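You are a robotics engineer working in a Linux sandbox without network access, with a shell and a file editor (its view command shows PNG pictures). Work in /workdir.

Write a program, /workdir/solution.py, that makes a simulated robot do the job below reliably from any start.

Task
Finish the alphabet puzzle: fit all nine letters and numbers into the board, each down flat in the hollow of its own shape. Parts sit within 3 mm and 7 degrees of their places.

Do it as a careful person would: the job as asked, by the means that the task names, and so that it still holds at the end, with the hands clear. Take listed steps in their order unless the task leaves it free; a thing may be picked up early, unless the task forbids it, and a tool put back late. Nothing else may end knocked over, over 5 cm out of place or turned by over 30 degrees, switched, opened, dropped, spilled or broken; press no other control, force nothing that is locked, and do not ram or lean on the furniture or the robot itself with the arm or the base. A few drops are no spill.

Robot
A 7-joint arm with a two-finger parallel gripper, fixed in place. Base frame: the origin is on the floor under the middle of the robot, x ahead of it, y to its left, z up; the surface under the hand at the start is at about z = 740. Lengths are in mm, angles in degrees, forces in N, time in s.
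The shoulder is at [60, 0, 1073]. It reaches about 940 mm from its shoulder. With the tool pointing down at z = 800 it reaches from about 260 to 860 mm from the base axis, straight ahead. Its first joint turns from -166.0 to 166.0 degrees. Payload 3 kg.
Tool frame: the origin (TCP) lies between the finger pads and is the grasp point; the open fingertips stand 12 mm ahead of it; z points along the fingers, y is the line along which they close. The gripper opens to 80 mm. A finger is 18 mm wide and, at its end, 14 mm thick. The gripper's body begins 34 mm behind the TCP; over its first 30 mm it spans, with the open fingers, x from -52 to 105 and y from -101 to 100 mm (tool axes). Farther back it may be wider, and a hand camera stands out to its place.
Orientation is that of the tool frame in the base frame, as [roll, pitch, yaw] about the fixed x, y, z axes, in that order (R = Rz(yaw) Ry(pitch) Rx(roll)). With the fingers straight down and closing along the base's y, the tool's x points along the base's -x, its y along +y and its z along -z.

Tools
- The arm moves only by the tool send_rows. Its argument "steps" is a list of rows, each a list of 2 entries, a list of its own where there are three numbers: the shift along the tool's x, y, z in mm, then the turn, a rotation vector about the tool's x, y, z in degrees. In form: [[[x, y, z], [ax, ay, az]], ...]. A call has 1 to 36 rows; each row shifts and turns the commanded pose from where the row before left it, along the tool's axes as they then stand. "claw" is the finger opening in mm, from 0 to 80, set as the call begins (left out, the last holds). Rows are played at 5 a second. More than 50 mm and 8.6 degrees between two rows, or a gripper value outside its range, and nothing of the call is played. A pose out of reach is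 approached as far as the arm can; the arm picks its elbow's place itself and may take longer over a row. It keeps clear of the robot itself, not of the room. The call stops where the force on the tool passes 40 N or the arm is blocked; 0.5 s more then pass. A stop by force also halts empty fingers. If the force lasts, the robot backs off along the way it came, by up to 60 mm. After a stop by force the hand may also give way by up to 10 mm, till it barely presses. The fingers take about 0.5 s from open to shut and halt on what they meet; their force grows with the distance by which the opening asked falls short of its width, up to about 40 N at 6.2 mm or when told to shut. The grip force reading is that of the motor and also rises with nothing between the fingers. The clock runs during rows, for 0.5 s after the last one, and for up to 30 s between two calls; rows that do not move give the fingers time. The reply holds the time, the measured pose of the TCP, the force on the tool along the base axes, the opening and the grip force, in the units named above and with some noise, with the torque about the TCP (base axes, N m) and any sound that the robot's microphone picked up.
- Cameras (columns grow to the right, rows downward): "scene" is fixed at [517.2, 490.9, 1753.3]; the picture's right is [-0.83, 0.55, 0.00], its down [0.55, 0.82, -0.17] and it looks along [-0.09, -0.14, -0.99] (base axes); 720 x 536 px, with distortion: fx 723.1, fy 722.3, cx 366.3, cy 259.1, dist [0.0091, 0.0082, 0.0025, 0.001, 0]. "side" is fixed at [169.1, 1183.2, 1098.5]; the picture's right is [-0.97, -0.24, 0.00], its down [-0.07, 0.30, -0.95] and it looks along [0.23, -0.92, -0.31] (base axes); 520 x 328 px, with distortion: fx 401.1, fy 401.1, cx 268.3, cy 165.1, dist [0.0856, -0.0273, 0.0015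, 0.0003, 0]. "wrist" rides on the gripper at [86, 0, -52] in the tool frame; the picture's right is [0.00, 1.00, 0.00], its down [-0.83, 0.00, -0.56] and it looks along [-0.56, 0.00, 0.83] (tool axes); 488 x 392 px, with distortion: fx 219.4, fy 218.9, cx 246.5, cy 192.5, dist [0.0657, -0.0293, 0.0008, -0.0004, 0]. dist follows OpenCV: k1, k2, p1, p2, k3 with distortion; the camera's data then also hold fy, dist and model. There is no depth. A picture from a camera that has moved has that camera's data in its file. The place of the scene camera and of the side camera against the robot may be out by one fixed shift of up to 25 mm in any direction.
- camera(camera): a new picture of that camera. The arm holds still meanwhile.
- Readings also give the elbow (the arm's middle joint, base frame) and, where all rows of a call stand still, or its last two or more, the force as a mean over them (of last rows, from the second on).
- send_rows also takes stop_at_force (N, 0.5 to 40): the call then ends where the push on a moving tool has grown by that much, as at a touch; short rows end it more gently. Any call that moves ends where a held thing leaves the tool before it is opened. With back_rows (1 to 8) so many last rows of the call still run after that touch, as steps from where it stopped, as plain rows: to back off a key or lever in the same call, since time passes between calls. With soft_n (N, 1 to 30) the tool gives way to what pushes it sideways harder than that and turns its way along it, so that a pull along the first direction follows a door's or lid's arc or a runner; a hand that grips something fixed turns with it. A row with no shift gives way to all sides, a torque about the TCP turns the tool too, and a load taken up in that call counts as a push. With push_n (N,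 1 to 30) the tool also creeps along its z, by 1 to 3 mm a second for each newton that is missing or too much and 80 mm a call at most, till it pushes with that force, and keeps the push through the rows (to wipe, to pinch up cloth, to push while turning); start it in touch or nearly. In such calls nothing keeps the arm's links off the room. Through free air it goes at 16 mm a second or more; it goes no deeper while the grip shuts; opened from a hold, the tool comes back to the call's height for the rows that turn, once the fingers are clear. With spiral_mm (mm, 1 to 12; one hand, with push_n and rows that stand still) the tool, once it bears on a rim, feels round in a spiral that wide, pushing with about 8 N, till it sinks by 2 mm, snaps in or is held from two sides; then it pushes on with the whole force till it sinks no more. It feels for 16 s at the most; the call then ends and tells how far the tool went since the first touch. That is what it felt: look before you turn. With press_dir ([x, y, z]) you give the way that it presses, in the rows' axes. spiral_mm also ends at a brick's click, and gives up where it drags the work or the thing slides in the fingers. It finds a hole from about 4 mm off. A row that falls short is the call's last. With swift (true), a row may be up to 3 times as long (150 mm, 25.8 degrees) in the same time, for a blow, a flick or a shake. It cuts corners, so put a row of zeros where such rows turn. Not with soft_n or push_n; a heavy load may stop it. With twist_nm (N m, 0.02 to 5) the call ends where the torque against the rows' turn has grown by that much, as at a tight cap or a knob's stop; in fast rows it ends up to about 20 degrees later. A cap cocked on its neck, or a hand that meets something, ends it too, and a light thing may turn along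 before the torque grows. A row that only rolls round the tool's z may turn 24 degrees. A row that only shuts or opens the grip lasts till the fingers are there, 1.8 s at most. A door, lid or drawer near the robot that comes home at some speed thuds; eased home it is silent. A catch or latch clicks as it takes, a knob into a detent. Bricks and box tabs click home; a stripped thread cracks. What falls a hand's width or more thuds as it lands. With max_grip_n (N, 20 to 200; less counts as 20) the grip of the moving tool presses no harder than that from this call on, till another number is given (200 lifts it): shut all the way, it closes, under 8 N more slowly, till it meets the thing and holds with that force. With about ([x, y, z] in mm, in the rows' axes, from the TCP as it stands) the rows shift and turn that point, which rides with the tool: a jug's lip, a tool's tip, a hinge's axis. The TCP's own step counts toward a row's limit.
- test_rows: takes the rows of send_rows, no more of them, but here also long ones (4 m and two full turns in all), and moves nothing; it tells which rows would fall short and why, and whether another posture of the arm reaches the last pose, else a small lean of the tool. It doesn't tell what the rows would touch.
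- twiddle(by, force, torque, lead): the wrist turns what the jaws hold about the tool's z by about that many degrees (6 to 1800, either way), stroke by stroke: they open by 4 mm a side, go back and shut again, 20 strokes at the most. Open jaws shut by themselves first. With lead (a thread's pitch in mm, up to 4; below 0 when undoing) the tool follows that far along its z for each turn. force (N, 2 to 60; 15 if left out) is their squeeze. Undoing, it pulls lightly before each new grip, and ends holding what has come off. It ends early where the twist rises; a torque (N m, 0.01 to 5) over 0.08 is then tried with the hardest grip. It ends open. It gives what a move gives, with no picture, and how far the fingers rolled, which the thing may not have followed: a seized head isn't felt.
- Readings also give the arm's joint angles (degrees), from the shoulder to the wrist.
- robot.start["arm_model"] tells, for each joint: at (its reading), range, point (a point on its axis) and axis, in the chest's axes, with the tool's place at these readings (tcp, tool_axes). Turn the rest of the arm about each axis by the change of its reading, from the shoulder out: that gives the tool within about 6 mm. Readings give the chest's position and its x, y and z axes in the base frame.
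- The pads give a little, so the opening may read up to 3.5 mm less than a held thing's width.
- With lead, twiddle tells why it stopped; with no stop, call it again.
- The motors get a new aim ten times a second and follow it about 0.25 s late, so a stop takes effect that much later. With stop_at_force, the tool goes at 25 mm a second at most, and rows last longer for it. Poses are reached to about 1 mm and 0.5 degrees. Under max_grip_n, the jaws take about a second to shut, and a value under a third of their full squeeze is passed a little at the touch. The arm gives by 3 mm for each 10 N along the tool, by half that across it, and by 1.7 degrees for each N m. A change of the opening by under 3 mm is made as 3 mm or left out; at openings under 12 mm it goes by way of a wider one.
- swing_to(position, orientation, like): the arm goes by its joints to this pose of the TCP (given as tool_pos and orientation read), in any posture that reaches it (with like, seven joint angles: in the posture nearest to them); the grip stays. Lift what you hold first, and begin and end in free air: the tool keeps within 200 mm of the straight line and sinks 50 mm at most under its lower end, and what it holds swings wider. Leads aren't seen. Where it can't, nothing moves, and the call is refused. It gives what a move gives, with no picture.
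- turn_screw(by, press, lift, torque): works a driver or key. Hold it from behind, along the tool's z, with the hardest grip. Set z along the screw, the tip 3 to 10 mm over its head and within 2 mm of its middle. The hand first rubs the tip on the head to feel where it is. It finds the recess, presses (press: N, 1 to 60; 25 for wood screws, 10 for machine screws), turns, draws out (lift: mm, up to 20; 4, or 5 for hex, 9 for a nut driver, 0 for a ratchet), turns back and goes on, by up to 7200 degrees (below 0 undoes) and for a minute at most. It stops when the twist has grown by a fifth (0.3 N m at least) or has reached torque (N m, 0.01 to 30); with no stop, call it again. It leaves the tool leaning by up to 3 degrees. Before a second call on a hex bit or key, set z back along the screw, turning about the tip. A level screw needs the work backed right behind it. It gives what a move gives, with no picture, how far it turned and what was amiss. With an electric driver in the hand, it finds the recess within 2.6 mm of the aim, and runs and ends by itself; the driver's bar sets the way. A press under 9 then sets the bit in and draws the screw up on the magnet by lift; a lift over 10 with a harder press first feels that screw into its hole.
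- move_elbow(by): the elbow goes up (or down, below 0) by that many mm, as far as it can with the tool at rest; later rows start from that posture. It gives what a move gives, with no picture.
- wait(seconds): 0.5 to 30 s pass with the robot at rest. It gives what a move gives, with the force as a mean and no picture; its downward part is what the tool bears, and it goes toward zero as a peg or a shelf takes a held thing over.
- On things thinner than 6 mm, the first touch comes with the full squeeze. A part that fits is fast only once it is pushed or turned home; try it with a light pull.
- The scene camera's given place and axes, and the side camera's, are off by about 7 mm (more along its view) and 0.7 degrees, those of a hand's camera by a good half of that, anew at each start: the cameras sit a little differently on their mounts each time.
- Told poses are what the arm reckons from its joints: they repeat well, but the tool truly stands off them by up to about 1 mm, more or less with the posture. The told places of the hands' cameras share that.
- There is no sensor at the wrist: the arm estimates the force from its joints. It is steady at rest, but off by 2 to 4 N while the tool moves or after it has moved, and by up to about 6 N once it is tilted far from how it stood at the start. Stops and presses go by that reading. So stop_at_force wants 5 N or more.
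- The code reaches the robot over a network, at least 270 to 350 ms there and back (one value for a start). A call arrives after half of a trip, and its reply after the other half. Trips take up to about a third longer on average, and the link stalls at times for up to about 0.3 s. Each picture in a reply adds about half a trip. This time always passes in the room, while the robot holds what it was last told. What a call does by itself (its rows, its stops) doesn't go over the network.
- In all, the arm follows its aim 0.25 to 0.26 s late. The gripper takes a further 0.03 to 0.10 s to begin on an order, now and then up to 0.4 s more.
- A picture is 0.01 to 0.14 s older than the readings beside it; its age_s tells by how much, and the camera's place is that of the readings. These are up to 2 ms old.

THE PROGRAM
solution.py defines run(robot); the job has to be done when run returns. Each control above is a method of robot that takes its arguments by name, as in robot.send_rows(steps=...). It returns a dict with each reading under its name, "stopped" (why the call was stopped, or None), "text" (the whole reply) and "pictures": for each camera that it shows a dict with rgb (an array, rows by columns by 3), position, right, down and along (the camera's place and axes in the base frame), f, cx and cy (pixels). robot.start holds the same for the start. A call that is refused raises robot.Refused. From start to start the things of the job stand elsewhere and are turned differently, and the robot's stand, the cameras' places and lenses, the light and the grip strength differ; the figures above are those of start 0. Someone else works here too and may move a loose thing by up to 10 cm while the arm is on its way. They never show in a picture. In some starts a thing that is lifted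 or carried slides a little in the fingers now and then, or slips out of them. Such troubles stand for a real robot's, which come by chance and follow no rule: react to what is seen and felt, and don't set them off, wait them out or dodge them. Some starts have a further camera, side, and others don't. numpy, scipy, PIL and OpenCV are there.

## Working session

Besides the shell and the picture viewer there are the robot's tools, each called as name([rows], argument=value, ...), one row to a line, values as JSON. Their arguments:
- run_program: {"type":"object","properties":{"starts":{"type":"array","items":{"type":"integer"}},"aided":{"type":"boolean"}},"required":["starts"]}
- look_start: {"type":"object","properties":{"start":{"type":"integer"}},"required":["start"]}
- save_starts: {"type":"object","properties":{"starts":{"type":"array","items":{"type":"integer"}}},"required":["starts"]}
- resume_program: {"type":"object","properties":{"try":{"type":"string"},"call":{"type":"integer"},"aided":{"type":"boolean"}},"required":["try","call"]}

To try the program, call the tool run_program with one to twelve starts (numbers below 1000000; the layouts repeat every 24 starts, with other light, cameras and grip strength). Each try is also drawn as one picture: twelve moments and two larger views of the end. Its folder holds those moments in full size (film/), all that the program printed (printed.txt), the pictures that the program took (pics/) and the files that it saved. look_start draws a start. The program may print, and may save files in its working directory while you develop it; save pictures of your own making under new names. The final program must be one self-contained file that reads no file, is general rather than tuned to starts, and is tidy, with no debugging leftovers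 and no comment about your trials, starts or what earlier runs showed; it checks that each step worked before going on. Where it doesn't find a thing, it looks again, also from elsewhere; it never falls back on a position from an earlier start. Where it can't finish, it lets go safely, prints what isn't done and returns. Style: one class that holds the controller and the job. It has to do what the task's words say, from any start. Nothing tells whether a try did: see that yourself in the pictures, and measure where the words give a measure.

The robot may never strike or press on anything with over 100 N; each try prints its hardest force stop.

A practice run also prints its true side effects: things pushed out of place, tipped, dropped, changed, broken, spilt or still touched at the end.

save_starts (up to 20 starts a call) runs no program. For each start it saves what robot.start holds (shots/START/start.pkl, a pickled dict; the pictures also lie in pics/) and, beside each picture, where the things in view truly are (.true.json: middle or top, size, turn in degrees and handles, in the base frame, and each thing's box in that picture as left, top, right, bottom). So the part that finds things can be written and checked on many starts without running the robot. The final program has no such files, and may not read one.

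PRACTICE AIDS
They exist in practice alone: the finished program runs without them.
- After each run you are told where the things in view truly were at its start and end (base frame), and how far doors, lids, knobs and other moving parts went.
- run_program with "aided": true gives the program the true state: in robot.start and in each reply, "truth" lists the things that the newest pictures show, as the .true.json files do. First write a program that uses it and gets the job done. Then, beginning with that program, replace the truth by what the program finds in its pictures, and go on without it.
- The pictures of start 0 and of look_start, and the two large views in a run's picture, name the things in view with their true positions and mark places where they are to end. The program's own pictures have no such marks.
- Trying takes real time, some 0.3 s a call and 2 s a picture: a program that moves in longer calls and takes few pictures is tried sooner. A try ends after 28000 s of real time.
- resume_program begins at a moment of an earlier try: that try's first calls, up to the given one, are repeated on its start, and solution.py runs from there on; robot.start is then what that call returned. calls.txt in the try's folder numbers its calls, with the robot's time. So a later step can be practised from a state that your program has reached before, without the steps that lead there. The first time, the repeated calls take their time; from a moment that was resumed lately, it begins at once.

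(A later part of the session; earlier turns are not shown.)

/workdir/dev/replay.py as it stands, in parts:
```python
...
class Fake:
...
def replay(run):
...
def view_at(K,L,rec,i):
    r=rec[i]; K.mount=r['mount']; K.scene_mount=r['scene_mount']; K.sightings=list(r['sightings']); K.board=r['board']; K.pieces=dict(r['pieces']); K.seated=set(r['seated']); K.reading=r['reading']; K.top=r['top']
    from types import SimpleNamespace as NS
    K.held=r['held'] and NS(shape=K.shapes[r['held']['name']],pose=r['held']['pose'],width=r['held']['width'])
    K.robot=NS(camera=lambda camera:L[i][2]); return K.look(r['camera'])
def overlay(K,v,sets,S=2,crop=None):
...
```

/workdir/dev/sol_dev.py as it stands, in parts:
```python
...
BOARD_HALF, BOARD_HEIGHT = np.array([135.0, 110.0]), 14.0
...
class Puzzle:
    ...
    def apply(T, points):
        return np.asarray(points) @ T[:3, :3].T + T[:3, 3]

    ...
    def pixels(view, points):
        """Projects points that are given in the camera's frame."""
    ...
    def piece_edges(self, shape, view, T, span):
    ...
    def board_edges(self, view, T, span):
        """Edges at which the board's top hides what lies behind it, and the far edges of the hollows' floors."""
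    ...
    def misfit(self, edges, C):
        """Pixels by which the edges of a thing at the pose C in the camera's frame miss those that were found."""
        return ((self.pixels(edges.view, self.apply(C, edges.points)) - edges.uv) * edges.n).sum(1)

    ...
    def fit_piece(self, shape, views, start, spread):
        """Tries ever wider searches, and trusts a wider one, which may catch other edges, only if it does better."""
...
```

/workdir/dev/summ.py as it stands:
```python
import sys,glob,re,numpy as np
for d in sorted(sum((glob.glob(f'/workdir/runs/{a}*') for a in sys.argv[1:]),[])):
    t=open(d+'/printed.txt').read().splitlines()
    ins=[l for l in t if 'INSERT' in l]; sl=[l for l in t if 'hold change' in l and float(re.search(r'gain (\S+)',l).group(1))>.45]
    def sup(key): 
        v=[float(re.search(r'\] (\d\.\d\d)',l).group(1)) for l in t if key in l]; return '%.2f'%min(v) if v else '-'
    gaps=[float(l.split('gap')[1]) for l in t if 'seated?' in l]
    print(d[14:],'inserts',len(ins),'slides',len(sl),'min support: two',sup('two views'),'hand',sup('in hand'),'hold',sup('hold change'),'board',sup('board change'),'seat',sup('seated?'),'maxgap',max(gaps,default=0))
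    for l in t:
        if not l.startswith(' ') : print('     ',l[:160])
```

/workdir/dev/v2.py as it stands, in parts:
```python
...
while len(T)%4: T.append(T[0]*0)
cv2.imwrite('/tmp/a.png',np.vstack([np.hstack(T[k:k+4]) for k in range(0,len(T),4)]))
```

```bash
cd /workdir/dev && python summ.py 011; cat > v3.py <<'E'
from replay import *
import sol_dev as S
from numpy.linalg import inv
T=[]
for a in sys.argv[1:]:
    run,ids=a.split(':'); L,rec=replay(run); K=S.Puzzle(Fake(L))
    for i in map(int,ids.split(',')):
        v=view_at(K,L,rec,i); e=K.board_edges(v,K.board,3)
        r=K.misfit(e,inv(v.pose)@K.board)
        for ax,sg in((0,1),(0,-1),(1,1),(1,-1)):
            m=e.points[:,ax]*sg>S.BOARD_HALF[ax]-.1
            if m.any(): print(run,i,ax,sg,m.sum(),'%.2f'%np.median(r[m]))
        T.append(overlay(K,v,[(e,K.board)],2))
while len(T)%2: T.append(T[0]*0)
cv2.imwrite('/tmp/a.png',np.vstack([np.hstack(T[k:k+2]) for k in range(0,len(T),2)]))
E
python v3.py 011_start6:260,262 011_start14:190,192
```

```text
011_start12 inserts 9 slides 0 min support: two 0.75 hand 0.87 hold 0.80 board 0.84 seat 0.69 maxgap 1.52
      All nine pieces lie in their hollows.
011_start13 inserts 9 slides 2 min support: two 0.45 hand 0.80 hold 0.63 board 0.87 seat 0.41 maxgap 2.8
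      Piece b: the arm was stopped (stopped in row 4: the held thing left the tool; the commanded pose is now the measured one)
      Piece b: the arm was stopped (stopped in row 12: the held thing left the tool; the commanded pose is now the measured one)
      All nine pieces lie in their hollows.
011_start14 inserts 9 slides 1 min support: two 0.78 hand 0.89 hold 0.80 board 0.84 seat 0.62 maxgap 2.47
      All nine pieces lie in their hollows.
011_start3 inserts 9 slides 5 min support: two 0.55 hand 0.59 hold 0.81 board 0.94 seat 0.71 maxgap 2.13
      Piece 2: the arm was stopped (stopped in row 6: the held thing left the tool; the commanded pose is now the measured one)
      All nine pieces lie in their hollows.
011_start4 inserts 13 slides 2 min support: two 0.78 hand 0.84 hold 0.74 board 0.89 seat 0.00 maxgap 3.16
      Piece b: the arm was stopped (stopped in row 18: the held thing left the tool; the commanded pose is now the measured one)
      All nine pieces lie in their hollows.
011_start6 inserts 19 slides 3 min support: two 0.60 hand 0.83 hold 0.77 board 0.91 seat 0.00 maxgap 10.86
      Piece a: the fingers met something on their way down
      Piece 1: the arm was stopped (stopped in row 4: the held thing left the tool; the commanded pose is now the measured one)
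      All nine pieces lie in their hollows.
011_start9 inserts 0 slides 0 min support: two - hand - hold - board - seat - maxgap 0
      Board: the board's top was not felt
      Board: the board's top was not felt
      Board: the board's top was not felt
      Not in their hollows: b, a, c, B, 2, A, 1, 3, CTraceback (most recent call last):
  File "/workdir/dev/v3.py", line 6, in <module>
    run,ids=a.split(':'); L,rec=replay(run); K=S.Puzzle(Fake(L))
                                ~~~~~~^^^^^
  File "/workdir/dev/replay.py", line 39, in replay
    try: K.run()
         ~~~~~^^
  File "/workdir/runs/011_start6/solution.py", line 1010, in run
    self.persist(f"Piece {name}", self.transfer, self.shapes[name])
    ~~~~~~~~~~~~^^^^^^^^^^^^^^^^^^^^^^^^^^^^^^^^^^^^^^^^^^^^^^^^^^^
  File "/workdir/runs/011_start6/solution.py", line 997, in persist
    step(*args)
    ~~~~^^^^^^^
  File "/workdir/runs/011_start6/solution.py", line 959, in transfer
    if near_seat and self.confirm_seat(shape, []):
                     ~~~~~~~~~~~~~~~~~^^^^^^^^^^^
  File "/workdir/runs/011_start6/solution.py", line 856, in confirm_seat
    if self.is_seated(shape, views) or self.is_seated(shape, self.look_round(self.seat(shape), -15, 70)):
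       ~~~~~~~~~~~~~~^^^^^^^^^^^^^^
  File "/workdir/runs/011_start6/solution.py", line 839, in is_seated
    fit = self.fit_piece(shape, views, seat, [1, 1, 3, 3, 3, 2])
  File "/workdir/runs/011_start6/solution.py", line 416, in fit_piece
    fit = self.fit(lambda *where: self.piece_edges(shape, *where), views, start, spread, spans)
  File "/workdir/dev/replay.py", line 33, in fit
    if hasattr(views[-1],'call'):
               ~~~~~^^^^
IndexError: list index out of range
```

View /tmp/a.png

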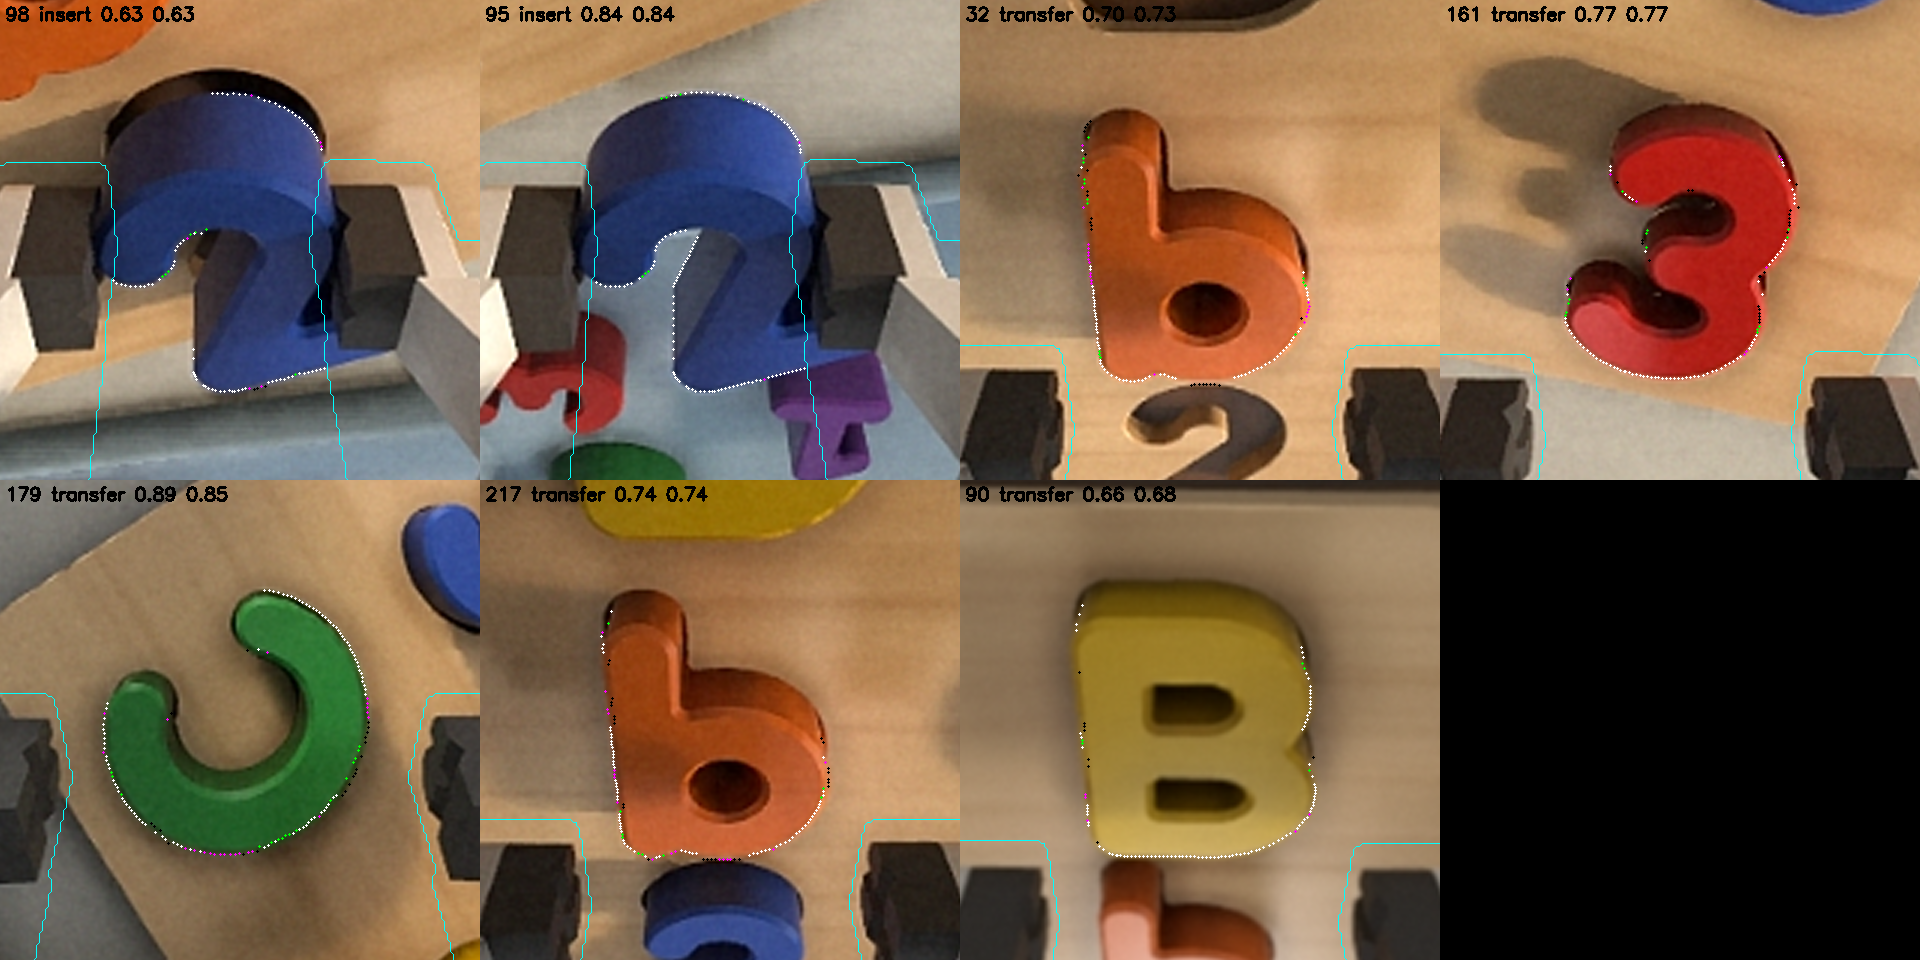

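```bash
cd /workdir/dev && sed -i "s/if hasattr(views\[-1\],'call')/if views and hasattr(views[-1],'call')/" replay.py && python v3.py 011_start6:260,262 011_start14:190,192 && python -c "
import cv2;a=cv2.imread('/tmp/a.png');cv2.imwrite('/tmp/a.png',cv2.resize(a,None,fx=.75,fy=.75,interpolation=cv2.INTER_AREA))"
```

```text
011_start6 260 1 1 91 0.49
011_start6 260 1 -1 86 -0.90
011_start6 262 1 1 87 0.67
011_start6 262 1 -1 91 -0.53
011_start14 190 1 1 96 -0.28
011_start14 190 1 -1 77 -0.56
011_start14 192 1 1 75 -0.59
011_start14 192 1 -1 98 0.72
```

View /tmp/a.png

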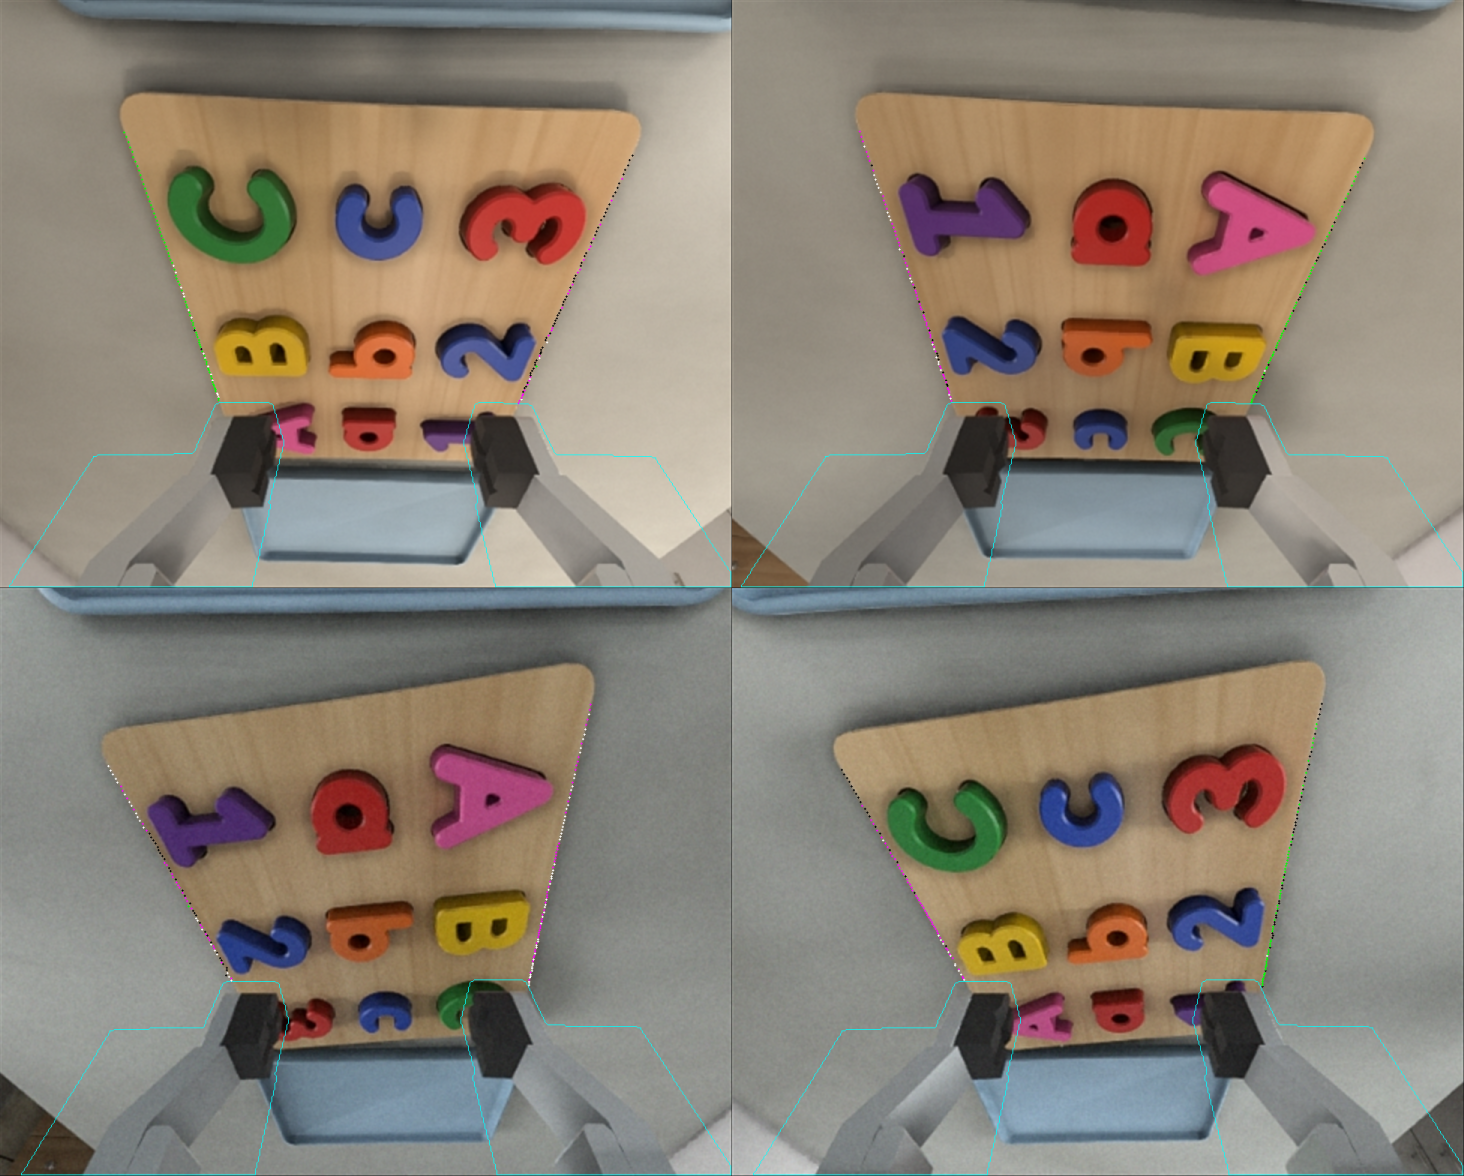

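```bash
cd /workdir/dev && grep -v "settle\|\[pic\|stopped: stopped in row" ../runs/011_start6/printed.txt | cut -c1-150 | grep -v "seated? . .*\] 0.[6-9]" | head -150
```

```text
  piece Board t 0.0 [36.6, -19.7, 0.0, 148.9, 0.0, 50.7, 36.6]
    board [734.9  -17.28 760.34   0.1    0.02 -88.68] 0.79
    board [733.33 -21.12 759.8    0.18  -0.03 -88.63] 0.88
    board [735.41 -17.08 760.54   0.15   0.03 -88.62] 0.91
    board [728.47 -19.42 759.99   0.14  -0.19 -88.64] 0.83
    board [730.88 -14.71 760.44   0.12  -0.11 -88.67] 0.87
  calibration [-1.23 -6.27  2.9  -0.06  0.06 -0.17  3.27  1.15 -0.    0.08 -0.01  0.2 ] top 754.4000000000001 mad 0.21
  piece Piece b t 37.8 [-3.6, 37.1, 6.3, 107.0, -6.3, 36.2, -95.3]
    locate b ['0.96'] [ 641.06  301.28  744.22    0.      0.   -139.89]
    plan True (0, array([102., 183.]), np.float64(47.9), np.float64(-0.4), np.float64(39.0), array([-0., -8.]), array([574., 584.]))
    two views [ 0.02 -0.02  0.21  0.    0.   -0.08] 0.83
    at grasp [-0.29 -0.26  0.43  0.2  -0.   -0.17]
    closed 38.0 38.99416576940813 35.2
    in hand [-0.22 -0.22 -0.02  0.06 -0.03 -0.21] 0.99
    hold change [ 0.06 -0.33 -0.33 -0.74 -0.01  0.11] 0.97 gap 0.77 gain 0.24 37.8
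    board change [ 0.35 -0.41 -0.09 -0.07  0.02  0.01] 0.93
    hold change [ 0.05 -0.35 -0.29 -0.64  0.02  0.12] 0.96 gap 0.70 gain 0.19 37.8
    board change [ 0.18 -0.22  0.28 -0.   -0.    0.03] 0.98
    INSERT (0, 0) [-0.63  0.49  0.69 -0.22 -0.05 -0.34] [-2.2, -1.3, 1.6]
  piece Piece a t 68.6 [-20.8, 44.4, 21.1, 98.8, -22.3, 41.0, -169.8]
    locate a ['0.90'] [ 674.24 -326.5   744.31   -0.     -0.    -22.35]
    plan True (0, array([96., -4.]), np.float64(27.6), np.float64(-1.3), np.float64(39.0), array([ 0.02, -0.  ]), array([616., 592.]))
    two views [-0.12  0.01  0.19 -0.    0.    0.02] 0.90
Piece a: the fingers met something on their way down
  piece Piece a t 80.4 [-26.0, 42.5, -2.3, 91.6, 2.5, 45.8, -97.2]
    locate a ['0.83', '0.73', '0.42', '0.52', '0.58'] [ 673.95 -326.3   743.87    0.     -0.    -22.65]
    locate B ['0.00'] [638.81 212.94 744.4    0.     0.   -70.  ]
    locate 1 ['0.00'] [722.66 259.9  744.4    0.     0.   -15.  ]
    locate 2 ['0.96'] [ 780.26 -321.54  744.1     0.     -0.    -62.29]
    locate c ['0.00', '0.96', '0.96', '0.96', '0.57', '0.58'] [ 638.95 -288.25  743.76    0.     -0.    165.11]
    locate A ['1.00'] [ 775.77 -228.58  743.99    0.      0.   -122.36]
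    locate 3 ['0.00'] [ 803.42  213.21  744.4    -0.     -0.   -110.  ]
    locate C ['0.00'] [803.41 307.05 744.4    0.     0.    50.  ]
    locate a ['0.85'] [ 672.38 -324.5   742.19    6.31    2.9   -22.53]
    plan True (0, array([140.,  41.]), np.float64(20.1), np.float64(0.2), np.float64(44.8), array([2.16, 2.16]), array([633., 594.]))
    two views [ 1.59 -1.11  2.71 -5.59 -4.05  0.01] 0.60
    plan True (0, array([140.,  41.]), np.float64(21.1), np.float64(0.2), np.float64(44.8), array([2.16, 2.16]), array([617., 594.]))
    two views [ 0.14 -0.13 -0.09 -0.    0.    0.23] 0.69
    at grasp [-0.4  -0.93  0.17 -0.1   0.1   0.28]
    closed 43.6 44.76017692111711 35.1
    in hand [-0.08  0.24 -0.02  0.03 -0.08  0.02] 0.95
    hold change [ 0.1  -0.08  0.1  -0.26 -0.12  0.02] 0.91 gap 0.26 gain 0.09 43.6
    board change [-0.45  0.8   0.1   0.   -0.    0.01] 0.99
    hold change [ 0.13 -0.01  0.1  -0.12 -0.31 -0.4 ] 0.98 gap 0.33 gain 0.16 43.6
    board change [-0.26  0.31 -0.11 -0.   -0.    0.01] 0.97
    INSERT (0, 0) [ 0.14 -0.01  0.1   0.17 -0.06  0.02] [-3.2, -0.7, 5.3]
  piece Piece c t 121.7 [8.4, 43.7, -3.1, 96.4, 3.0, 40.0, -43.0]
    locate c ['0.94'] [ 639.56 -288.58  744.24   -0.     -0.    164.59]
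    plan True (0, array([ 41., 130.]), 50.0, np.float64(0.3), np.float64(40.7), array([3.35, 0.2 ]), array([565., 603.]))
    two views [-0.01  0.03  0.16 -0.   -0.    0.16] 0.93
    at grasp [-0.4   0.65  0.29  0.2  -0.1   0.25]
    closed 39.6 40.7475083660722 35.2
    in hand [ 0.08 -0.27  0.04 -0.2   0.05 -0.25] 0.94
    hold change [ 0.12 -0.    0.07 -0.15 -0.09  0.63] 0.77 gap 0.37 gain 0.16 39.6
    board change [ 0.28 -0.89 -0.14  0.01  0.01 -0.01] 0.97
    hold change [ 0.06 -0.06  0.03  0.06  0.17  0.53] 0.78 gap 0.31 gain 0.12 39.6
    board change [ 0.35 -0.17  0.11 -0.01 -0.01  0.09] 0.99
    INSERT (0, 0) [ 0.13  0.04  5.14  0.12  0.03 -0.18] [-3.1, -0.4, 1.9]
    hold change [ 0.12 -0.06  0.07 -0.03 -0.03  0.46] 0.81 gap 0.30 gain 0.15 39.6
    board change [-0.01 -0.28  0.03 -0.   -0.    0.01] 0.98
    INSERT (0, 0) [-0.15  0.59  4.91  0.12  0.03  0.31] [-2.9, -0.4, 1.1]
    hold change [ 0.12 -0.12  0.09 -0.07 -0.03  0.49] 0.77 gap 0.34 gain 0.22 39.6
    board change [-0.08  0.12 -0.06 -0.    0.    0.  ] 0.97
    INSERT (0, -0.8) [-0.3  -0.45  4.36 -0.31 -0.22 -0.2 ] [-1.5, 0.6, -0.2]
    hold change [-0.16 -0.29 -0.05 -0.34  0.38  0.82] 0.82 gap 0.59 gain 0.27 39.6
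    board change [ 0.15 -0.05  0.05  0.   -0.   -0.01] 0.99
    INSERT (0.8, 0) [ 1.14  0.5   5.82  0.07  0.12 -0.19] [-2.6, -0.7, 1.5]
    hold change [-0.03 -0.22  0.04 -0.19  0.28  0.7 ] 0.81 gap 0.44 gain 0.28 39.6
    board change [ 0.04 -0.01  0.08  0.   -0.    0.02] 0.98
    INSERT (0, 0.8) [-0.68  0.9   4.94  0.07  0.12  0.3 ] [-3.6, -1.4, 1.3]
    hold change [ 0.05 -0.18  0.09 -0.2   0.14  0.65] 0.83 gap 0.42 gain 0.29 39.6
    board change [-0.01  0.13 -0.12 -0.    0.    0.01] 0.98
    INSERT (-0.8, 0) [-0.6   0.08  0.05 -0.14 -0.12  0.28] [-1.0, -0.3, 4.2]
  piece Piece B t 184.7 [-18.2, 45.4, 10.6, 94.2, -11.8, 41.5, -123.8]
    locate B ['0.97'] [640.78 208.3  744.34  -0.     0.   -69.93]
    plan True (0, array([120., 123.]), np.float64(15.4), np.float64(-0.2), np.float64(58.7), array([-2.78,  0.82]), array([539., 660.]))
    two views [ 0.01 -0.01  0.14  0.   -0.    0.03] 0.96
    at grasp [-0.03  0.4   0.18 -0.1  -0.    0.1 ]
    closed 57.6 58.66898713856932 35.1
    in hand [-0.22 -0.45  0.   -0.01 -0.05  0.34] 0.86
    hold change [ 0.16  0.13  0.09  0.2  -0.31 -0.45] 0.99 gap 0.46 gain 0.18 57.6
    board change [-0.28  0.69 -0.08  0.    0.   -0.18] 0.91
    hold change [ 0.14  0.11  0.09  0.3  -0.3  -0.54] 0.97 gap 0.49 gain 0.18 57.6
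    board change [ 0.11 -0.46 -0.16 -0.   -0.    0.  ] 1.00
    INSERT (0, 0) [ 0.38  0.07  5.   -0.3  -0.07  0.24] [-1.5, 0.8, 1.1]
    hold change [ 0.22  0.15  0.1   0.47 -0.61 -0.5 ] 0.97 gap 0.60 gain 0.28 57.6
    board change [ 0.23  0.1  -0.11 -0.    0.   -0.  ] 0.99
    INSERT (0, 0) [-0.03  0.09  4.99  0.04  0.13 -0.06] [-3.0, -0.9, 2.2]
    hold change [ 0.43  0.27  0.17  1.01 -1.52 -0.49] 0.98 gap 1.10 gain 0.71 57.6
    board change [-0.13 -0.12 -0.11 -0.    0.   -0.01] 1.00
    INSERT (0, -0.8) [-0.03 -0.4   1.02 -0.02  0.07 -0.14] [-2.1, 0.3, 0.3]
  piece Piece 2 t 230.0 [-10.8, 56.3, 13.1, 73.5, -12.0, 52.6, -117.4]
    locate 2 ['0.88'] [ 780.11 -321.99  744.36    0.     -0.    -62.45]
    plan True (0, array([53.,  4.]), np.float64(56.2), np.float64(2.7), np.float64(39.0), array([ -0., -21.]), array([695., 503.]))
    two views [-0.12 -0.09  0.14  0.   -0.    0.15] 0.88
    at grasp [ 0.   -0.47 -0.    0.1  -0.1  -0.1 ]
    closed 37.6 38.99412707198711 35.1
    in hand [ 0.28  0.54  0.02  0.08 -0.01  0.72] 1.00
    hold change [-0.01 -0.14  0.03  0.07  0.07 -0.16] 0.95 gap 0.23 gain 0.13 37.6
    board change [-0.14  0.74  0.49 -0.   -0.    0.02] 0.97
    hold change [-0.03 -0.17  0.05  0.12 -0.04 -0.19] 0.94 gap 0.30 gain 0.15 37.6
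    board change [-0.5  -0.15  0.   -0.   -0.    0.01] 0.98
    INSERT (0, 0) [ 0.19  0.19 -0.27 -0.19 -0.16  0.05] [-2.1, -1.1, -1.0]
  piece Piece A t 262.1 [7.1, 31.9, -8.7, 119.1, 8.6, 29.8, -8.8]
    locate A ['0.84'] [ 775.97 -230.06  743.43    0.     -0.   -122.31]
    plan True (0, array([ 9., 20.]), np.float64(25.3), np.float64(-0.4), np.float64(45.1), array([ -3.21, -13.47]), array([660., 648.]))
    two views [ 0.03 -0.41  1.32 -0.   -0.   -0.03] 0.73
    at grasp [-0.39 -0.2   0.45 -0.1   0.   -0.13]
    closed 44.0 45.14548370875786 34.7
    in hand [-0.15  0.24 -0.08 -0.17 -0.   -0.19] 0.99
    hold change [-0.23  0.49 -0.36  0.25  0.7   0.22] 0.99 gap 0.96 gain 0.13 44.0
    board change [ 0.53  0.3  -0.17  0.   -0.    0.07] 1.00
    hold change [-0.35  0.79 -0.49  0.35  0.96  0.26] 0.98 gap 1.38 gain 0.13 44.0
    board change [-0.11 -0.09  0.08 -0.    0.   -0.02] 0.95
    INSERT (0, 0) [ 0.06  0.16  0.41 -0.05 -0.13  0.01] [-3.6, 0.5, 4.8]
  piece Piece 1 t 293.3 [8.1, 52.7, -3.1, 79.6, 3.2, 47.8, -21.4]
    locate 1 ['0.95'] [722.03 254.51 744.69   0.    -0.   -14.93]
    plan True (0, array([  0., -59.]), np.float64(18.0), np.float64(-0.0), np.float64(52.8), array([-0.3 , -4.69]), array([626., 521.]))
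    two views [ 0.03 -0.03  0.15 -0.    0.   -0.08] 0.91
    at grasp [-0.01  0.72  0.44  0.   -0.1   0.29]
    closed 52.0 52.83328780740669 35.1
    in hand [ 0.14  0.62 -0.08  0.06  0.09  0.05] 0.94
    hold change [ 0.27  0.02 -0.46  1.22 -0.71 -5.3 ] 0.96 gap 3.06 gain 1.23 51.6
    board change [-0.   -0.09 -0.27  0.   -0.   -0.05] 0.98
Piece 1: the arm was stopped (stopped in row 4: the held thing left the tool; the commanded pose is now the measured one)
  piece Piece 1 t 314.0 [24.6, 31.0, -18.7, 114.7, 16.6, 37.8, 42.5]
    seated? 1 [-0. -0.  0. -0.  0. -0.] 0.00 gap 0.00
    locate 1 ['0.97'] [661.15  58.5  754.15 -13.43 -16.63 -93.57]
    locate 3 ['1.00'] [ 801.62  210.19  744.46    0.     -0.   -109.87]
    locate C ['0.93'] [800.32 300.55 745.29   0.    -0.    49.24]
    locate 1 ['0.80', '0.79', '0.78'] [660.89  58.07 753.96 -12.88 -16.24 -93.41]
    plan True (0, array([114., 121.]), np.float64(13.4), np.float64(-0.2), np.float64(52.8), array([-0.3 , -4.69]), array([526., 521.]))
    two views [ 0.12 -0.03  0.2  -0.46 -0.37  0.33] 0.79
    at grasp [ 0.49 -0.36 -0.9   0.39 -0.34 -0.07]
    closed 52.0 52.83328780740669 34.9
    in hand [-1.94 -0.67  0.04 -0.23  0.37  2.1 ] 0.92
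    hold change [ 1.43  0.68 -4.05  3.94 -6.96 -1.14] 0.99 gap 8.03 gain 1.44 51.2
    board change [-0.28 -0.03  0.2   0.    0.    0.07] 0.99
    hold change [ 0.07  0.05  0.03  0.08  0.11 -0.15] 0.92 gap 0.19 gain 0.00 51.2
    board change [-0.03 -0.31  0.08 -0.    0.    0.03] 0.98
    INSERT (0, 0) [-0.04 -0.09  4.77 -0.06 -0.41 -0.02] [-2.0, -1.1, 1.5]
    hold change [-0.06 -0.05 -0.03  0.13 -0.25  0.03] 0.88 gap 0.22 gain 0.12 51.2
    board change [-0.05  0.08 -0.14  0.   -0.    0.01] 0.95
    INSERT (0, 0) [-0.52 -0.1   4.45  0.06  0.29  0.  ] [-1.3, -0.9, -0.3]
    hold change [ 0.17  0.08  0.07  0.47 -0.61 -0.13] 0.91 gap 0.39 gain 0.22 51.2
    board change [ 0.    0.11  0.04 -0.    0.    0.01] 0.98
    INSERT (0, -0.8) [-0.55 -0.91  0.42  0.06  0.29 -0.  ] [-2.7, 0.3, 0.2]
  piece Piece 3 t 373.1 [-16.1, 36.3, 21.0, 112.5, -9.0, 37.1, -117.9]
    locate 3 ['0.82'] [ 800.71  208.74  744.45    0.      0.   -109.83]
    plan True (0, array([ 81., 128.]), np.float64(11.1), np.float64(1.8), np.float64(52.5), array([-2.75, -1.21]), array([689., 534.]))
```

```bash
cd /workdir/dev && grep -n -B6 -A32 "met something" ../runs/011_start6/printed.txt | grep "pic\|stopped\|two\|met" | cut -c1-250; grep -n -B3 "two views.*\] 0.[45]\|in hand.*\] 0.5" ../runs/011_start{3,13}/printed.txt | cut -c1-170
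```

```text
37-    [pic 34]
40-    [pic 36]
41-    two views [-0.12  0.01  0.19 -0.    0.    0.02] 0.90
42-    stopped: stopped in row 4: the force on the tool changed by as much as was asked; the commanded pose now lies on the row's line, as far along as the tool got [674.2, -327.1, 774.9] [-2.0, 1.6, 0.7] 45.8
43:Piece a: the fingers met something on their way down
45-    [pic 41]
46-    [pic 43]
55-    [pic 45]
58-    [pic 47]
59-    two views [ 1.59 -1.11  2.71 -5.59 -4.05  0.01] 0.60
61-    [pic 49]
62-    two views [ 0.14 -0.13 -0.09 -0.    0.    0.23] 0.69
65-    [pic 52]
67-    [pic 55]
70-    [pic 58]
75-    [pic 62]
../runs/011_start3/printed.txt-147-    locate A ['0.69', '0.70', '0.70', '0.38', '0.29'] [663.12 345.77 738.94  -0.     0.   -79.6 ]
../runs/011_start3/printed.txt-148-    plan True (0, array([136.,  50.]), np.float64(18.0), np.float64(-0.1), np.float64(45.1), array([  3.21, -13.47]), array([603., 566.
../runs/011_start3/printed.txt-149-    [pic 128]
../runs/011_start3/printed.txt:150:    two views [ 0.12  0.01  0.08 -0.   -0.    0.37] 0.55
../runs/011_start3/printed.txt-151-    at grasp [ 0.06 -0.95 -0.48  0.1  -0.1   0.47]
../runs/011_start3/printed.txt-152-    closed 44.4 45.14548370875786 20.2
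../runs/011_start3/printed.txt-153-    [pic 131]
../runs/011_start3/printed.txt:154:    in hand [-1.7   0.66  0.03 -0.08 -0.12 -1.08] 0.59
--
../runs/011_start3/printed.txt-190-    locate 3 ['0.65', '0.66', '0.66', '0.65', '0.65'] [381.4  678.44 743.61  -0.     0.   -64.91]
../runs/011_start3/printed.txt-191-    plan True (0, array([77., -6.]), np.float64(11.2), np.float64(1.7), np.float64(52.5), array([-2.75, -1.21]), array([671., 467.]))
../runs/011_start3/printed.txt-192-    [pic 164]
../runs/011_start3/printed.txt:193:    two views [-0.17  0.08  0.52  0.   -0.   -0.09] 0.57
--
../runs/011_start13/printed.txt-108-    locate c ['0.60'] [ 704.37  320.08  739.51   -1.26   -7.27 -170.02]
../runs/011_start13/printed.txt-109-    plan True (0, array([13., 38.]), np.float64(2.7), np.float64(2.7), np.float64(40.7), array([3.35, 0.2 ]), array([647., 448.]))
../runs/011_start13/printed.txt-110-    [pic 87]
../runs/011_start13/printed.txt:111:    two views [ 1.83  2.03  5.13 -4.84  1.05 -4.97] 0.45
```

```bash
cd /workdir/dev && cat > v2.py <<'E'
from replay import *
import sol_dev as S
from numpy.linalg import inv
T=[]
for a in sys.argv[1:]:
    if 'start' in a: L,rec=replay(a); K=S.Puzzle(Fake(L)); continue
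    i=int(a.split(':')[0]); v=view_at(K,L,rec,i); fs=[f for f in rec[i]['fits'] if f['what']!='board' and (':' not in a or f['what']==a.split(':')[1])]
    f=max(fs,key=lambda f:f['support']); sh=K.shapes[f['what']]
    g=K.fit_piece(sh,[v],f['pose'],[5,5,5,5,10,3])
    c=K.pixels(v,K.apply(inv(v.pose)@g.pose,[0,0,9]))
    im=overlay(K,v,[(K.piece_edges(sh,v,g.pose,2),g.pose)],3,(int(c[0])-70,int(c[1])-70,140,140))
    cv2.putText(im,f"{i} {rec[i]['caller']} {f['support']:.2f} {g.support:.2f}",(5,20),0,.6,(0,0,0),2); T.append(im)
while len(T)%4: T.append(T[0]*0)
cv2.imwrite('/tmp/a.png',np.vstack([np.hstack(T[k:k+4]) for k in range(0,len(T),4)]))
E
python v2.py 011_start6 45 47 49 011_start3 126 128 131 162 164 011_start13 85 87; sed -n 85,125p ../runs/011_start13/printed.txt | cut -c1-150;  sed -n 143,165p ../runs/011_start3/printed.txt | cut -c1-150
```

```text
    [pic 66]
    two views [-0.02 -0.06  0.45 -0.   -0.    0.01] 0.80
    at grasp [ 0.1   0.2   0.38 -0.2  -0.1  -0.13]
    closed 38.1 38.95784500574473 30.0
    [pic 69]
    in hand [-0.32  0.12  0.02  0.06  0.02  0.15] 0.95
    [pic 72]
    hold change [-0.01 -0.15 -3.05 -0.61  0.25  0.4 ] 1.00 gap 3.33 gain 1.39 37.8
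    board change [-0.21  0.18 -0.05  0.   -0.   -0.06] 0.99
    [pic 75]
    hold change [-0.09 -0.04  0.08 -0.12  0.12 -0.06] 0.91 gap 0.18 gain 0.12 37.8
    board change [ 0.04  0.14 -0.04  0.   -0.    0.01] 0.99
    settle [-0.28  0.17  0.46  0.2   0.3  -0.46]
    settle [-0.37 -0.24 -0.04 -0.2   0.01  0.04]
    settle [-0.02 -0.04  0.36 -0.2   0.01  0.04]
    stopped: stopped in row 13: the force on the tool changed by as much as was asked; the commanded pose now lies on the row's line, as far along as 
    INSERT (0, 0) [-0.26 -0.19  0.36  0.2   0.2   0.04] [0.3, -0.3, 0.6]
    [pic 81]
    seated? a [ 0.06 -0.09 -0.43  1.79  0.76  0.4 ] 0.89 gap 1.42
  piece Piece c t 154.3 [69.0, 48.4, -18.8, 90.0, 18.9, 44.6, 73.8]
    [pic 83]
    locate c ['0.73', '0.72', '0.69', '0.76', '0.86', '0.83'] [ 705.72  318.6   743.39   -0.      0.   -173.93]
    [pic 85]
    locate c ['0.60'] [ 704.37  320.08  739.51   -1.26   -7.27 -170.02]
    plan True (0, array([13., 38.]), np.float64(2.7), np.float64(2.7), np.float64(40.7), array([3.35, 0.2 ]), array([647., 448.]))
    [pic 87]
    two views [ 1.83  2.03  5.13 -4.84  1.05 -4.97] 0.45
    [pic 89]
    locate c ['0.59'] [ 705.67  320.94  734.67   -3.4   -12.36 -166.28]
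    [pic 92]
    [pic 94]
    locate c ['0.79', '0.38', '0.61', '0.52', '0.81', '0.52', '0.34', '0.53', '0.42'] [ 558.5   303.38  744.43    0.      0.   -154.93]
    locate 3 ['0.00'] [347.23 714.38 744.77   0.     0.   -64.85]
    locate 2 ['0.94'] [698.65 312.5  744.1   -0.     0.   -20.1 ]
    locate B ['0.00'] [235.64 599.41 744.74   0.     0.   -25.59]
    locate C ['0.00'] [282.01 778.61 745.07   0.     0.    94.35]
    locate A ['0.86'] [635.77 382.61 740.47   3.49   2.31 -79.09]
    locate 1 ['0.00'] [259.86 689.94 744.46   0.     0.    29.88]
    [pic 96]
    locate c ['0.87'] [ 558.51  302.98  744.8     0.      0.   -155.12]
    plan True (0, array([ 9., 23.]), 50.0, np.float64(-0.0), np.float64(40.9), array([3.1 , 0.03]), array([502., 448.]))
    [pic 124]
    seated? 2 [-0.34  0.35 -0.16 -0.06 -0.15 -0.8 ] 0.90 gap 0.98
  piece Piece A t 242.6 [36.5, 36.3, 16.5, 113.0, -17.9, 33.1, -13.3]
    [pic 126]
    locate A ['0.69', '0.70', '0.70', '0.38', '0.29'] [663.12 345.77 738.94  -0.     0.   -79.6 ]
    plan True (0, array([136.,  50.]), np.float64(18.0), np.float64(-0.1), np.float64(45.1), array([  3.21, -13.47]), array([603., 566.]))
    [pic 128]
    two views [ 0.12  0.01  0.08 -0.   -0.    0.37] 0.55
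    at grasp [ 0.06 -0.95 -0.48  0.1  -0.1   0.47]
    closed 44.4 45.14548370875786 20.2
    [pic 131]
    in hand [-1.7   0.66  0.03 -0.08 -0.12 -1.08] 0.59
    [pic 134]
    hold change [ 2.5   2.24  4.74 -0.2   0.35 -0.06] 0.99 gap 6.07 gain 1.02 44.4
    board change [-0.36 -0.29 -0.35  0.    0.   -0.05] 1.00
    [pic 137]
    hold change [-0.03 -0.07 -0.02  0.12  0.1  -0.04] 0.96 gap 0.17 gain 0.10 44.4
    board change [-0.14  0.25  0.26  0.    0.    0.  ] 0.98
    settle [-0.03 -0.   -0.11 -0.09  0.02 -0.11]
    stopped: stopped in row 13: the force on the tool changed by as much as was asked; the commanded pose now lies on the row's line, as far along as 
    INSERT (0, 0) [-0.32 -0.86  0.79 -0.09  0.02 -0.11] [-0.3, 2.9, 1.7]
    [pic 141]
    seated? A [-0.38 -0.48 -0.22  0.25 -0.45 -0.27] 0.78 gap 0.94
```

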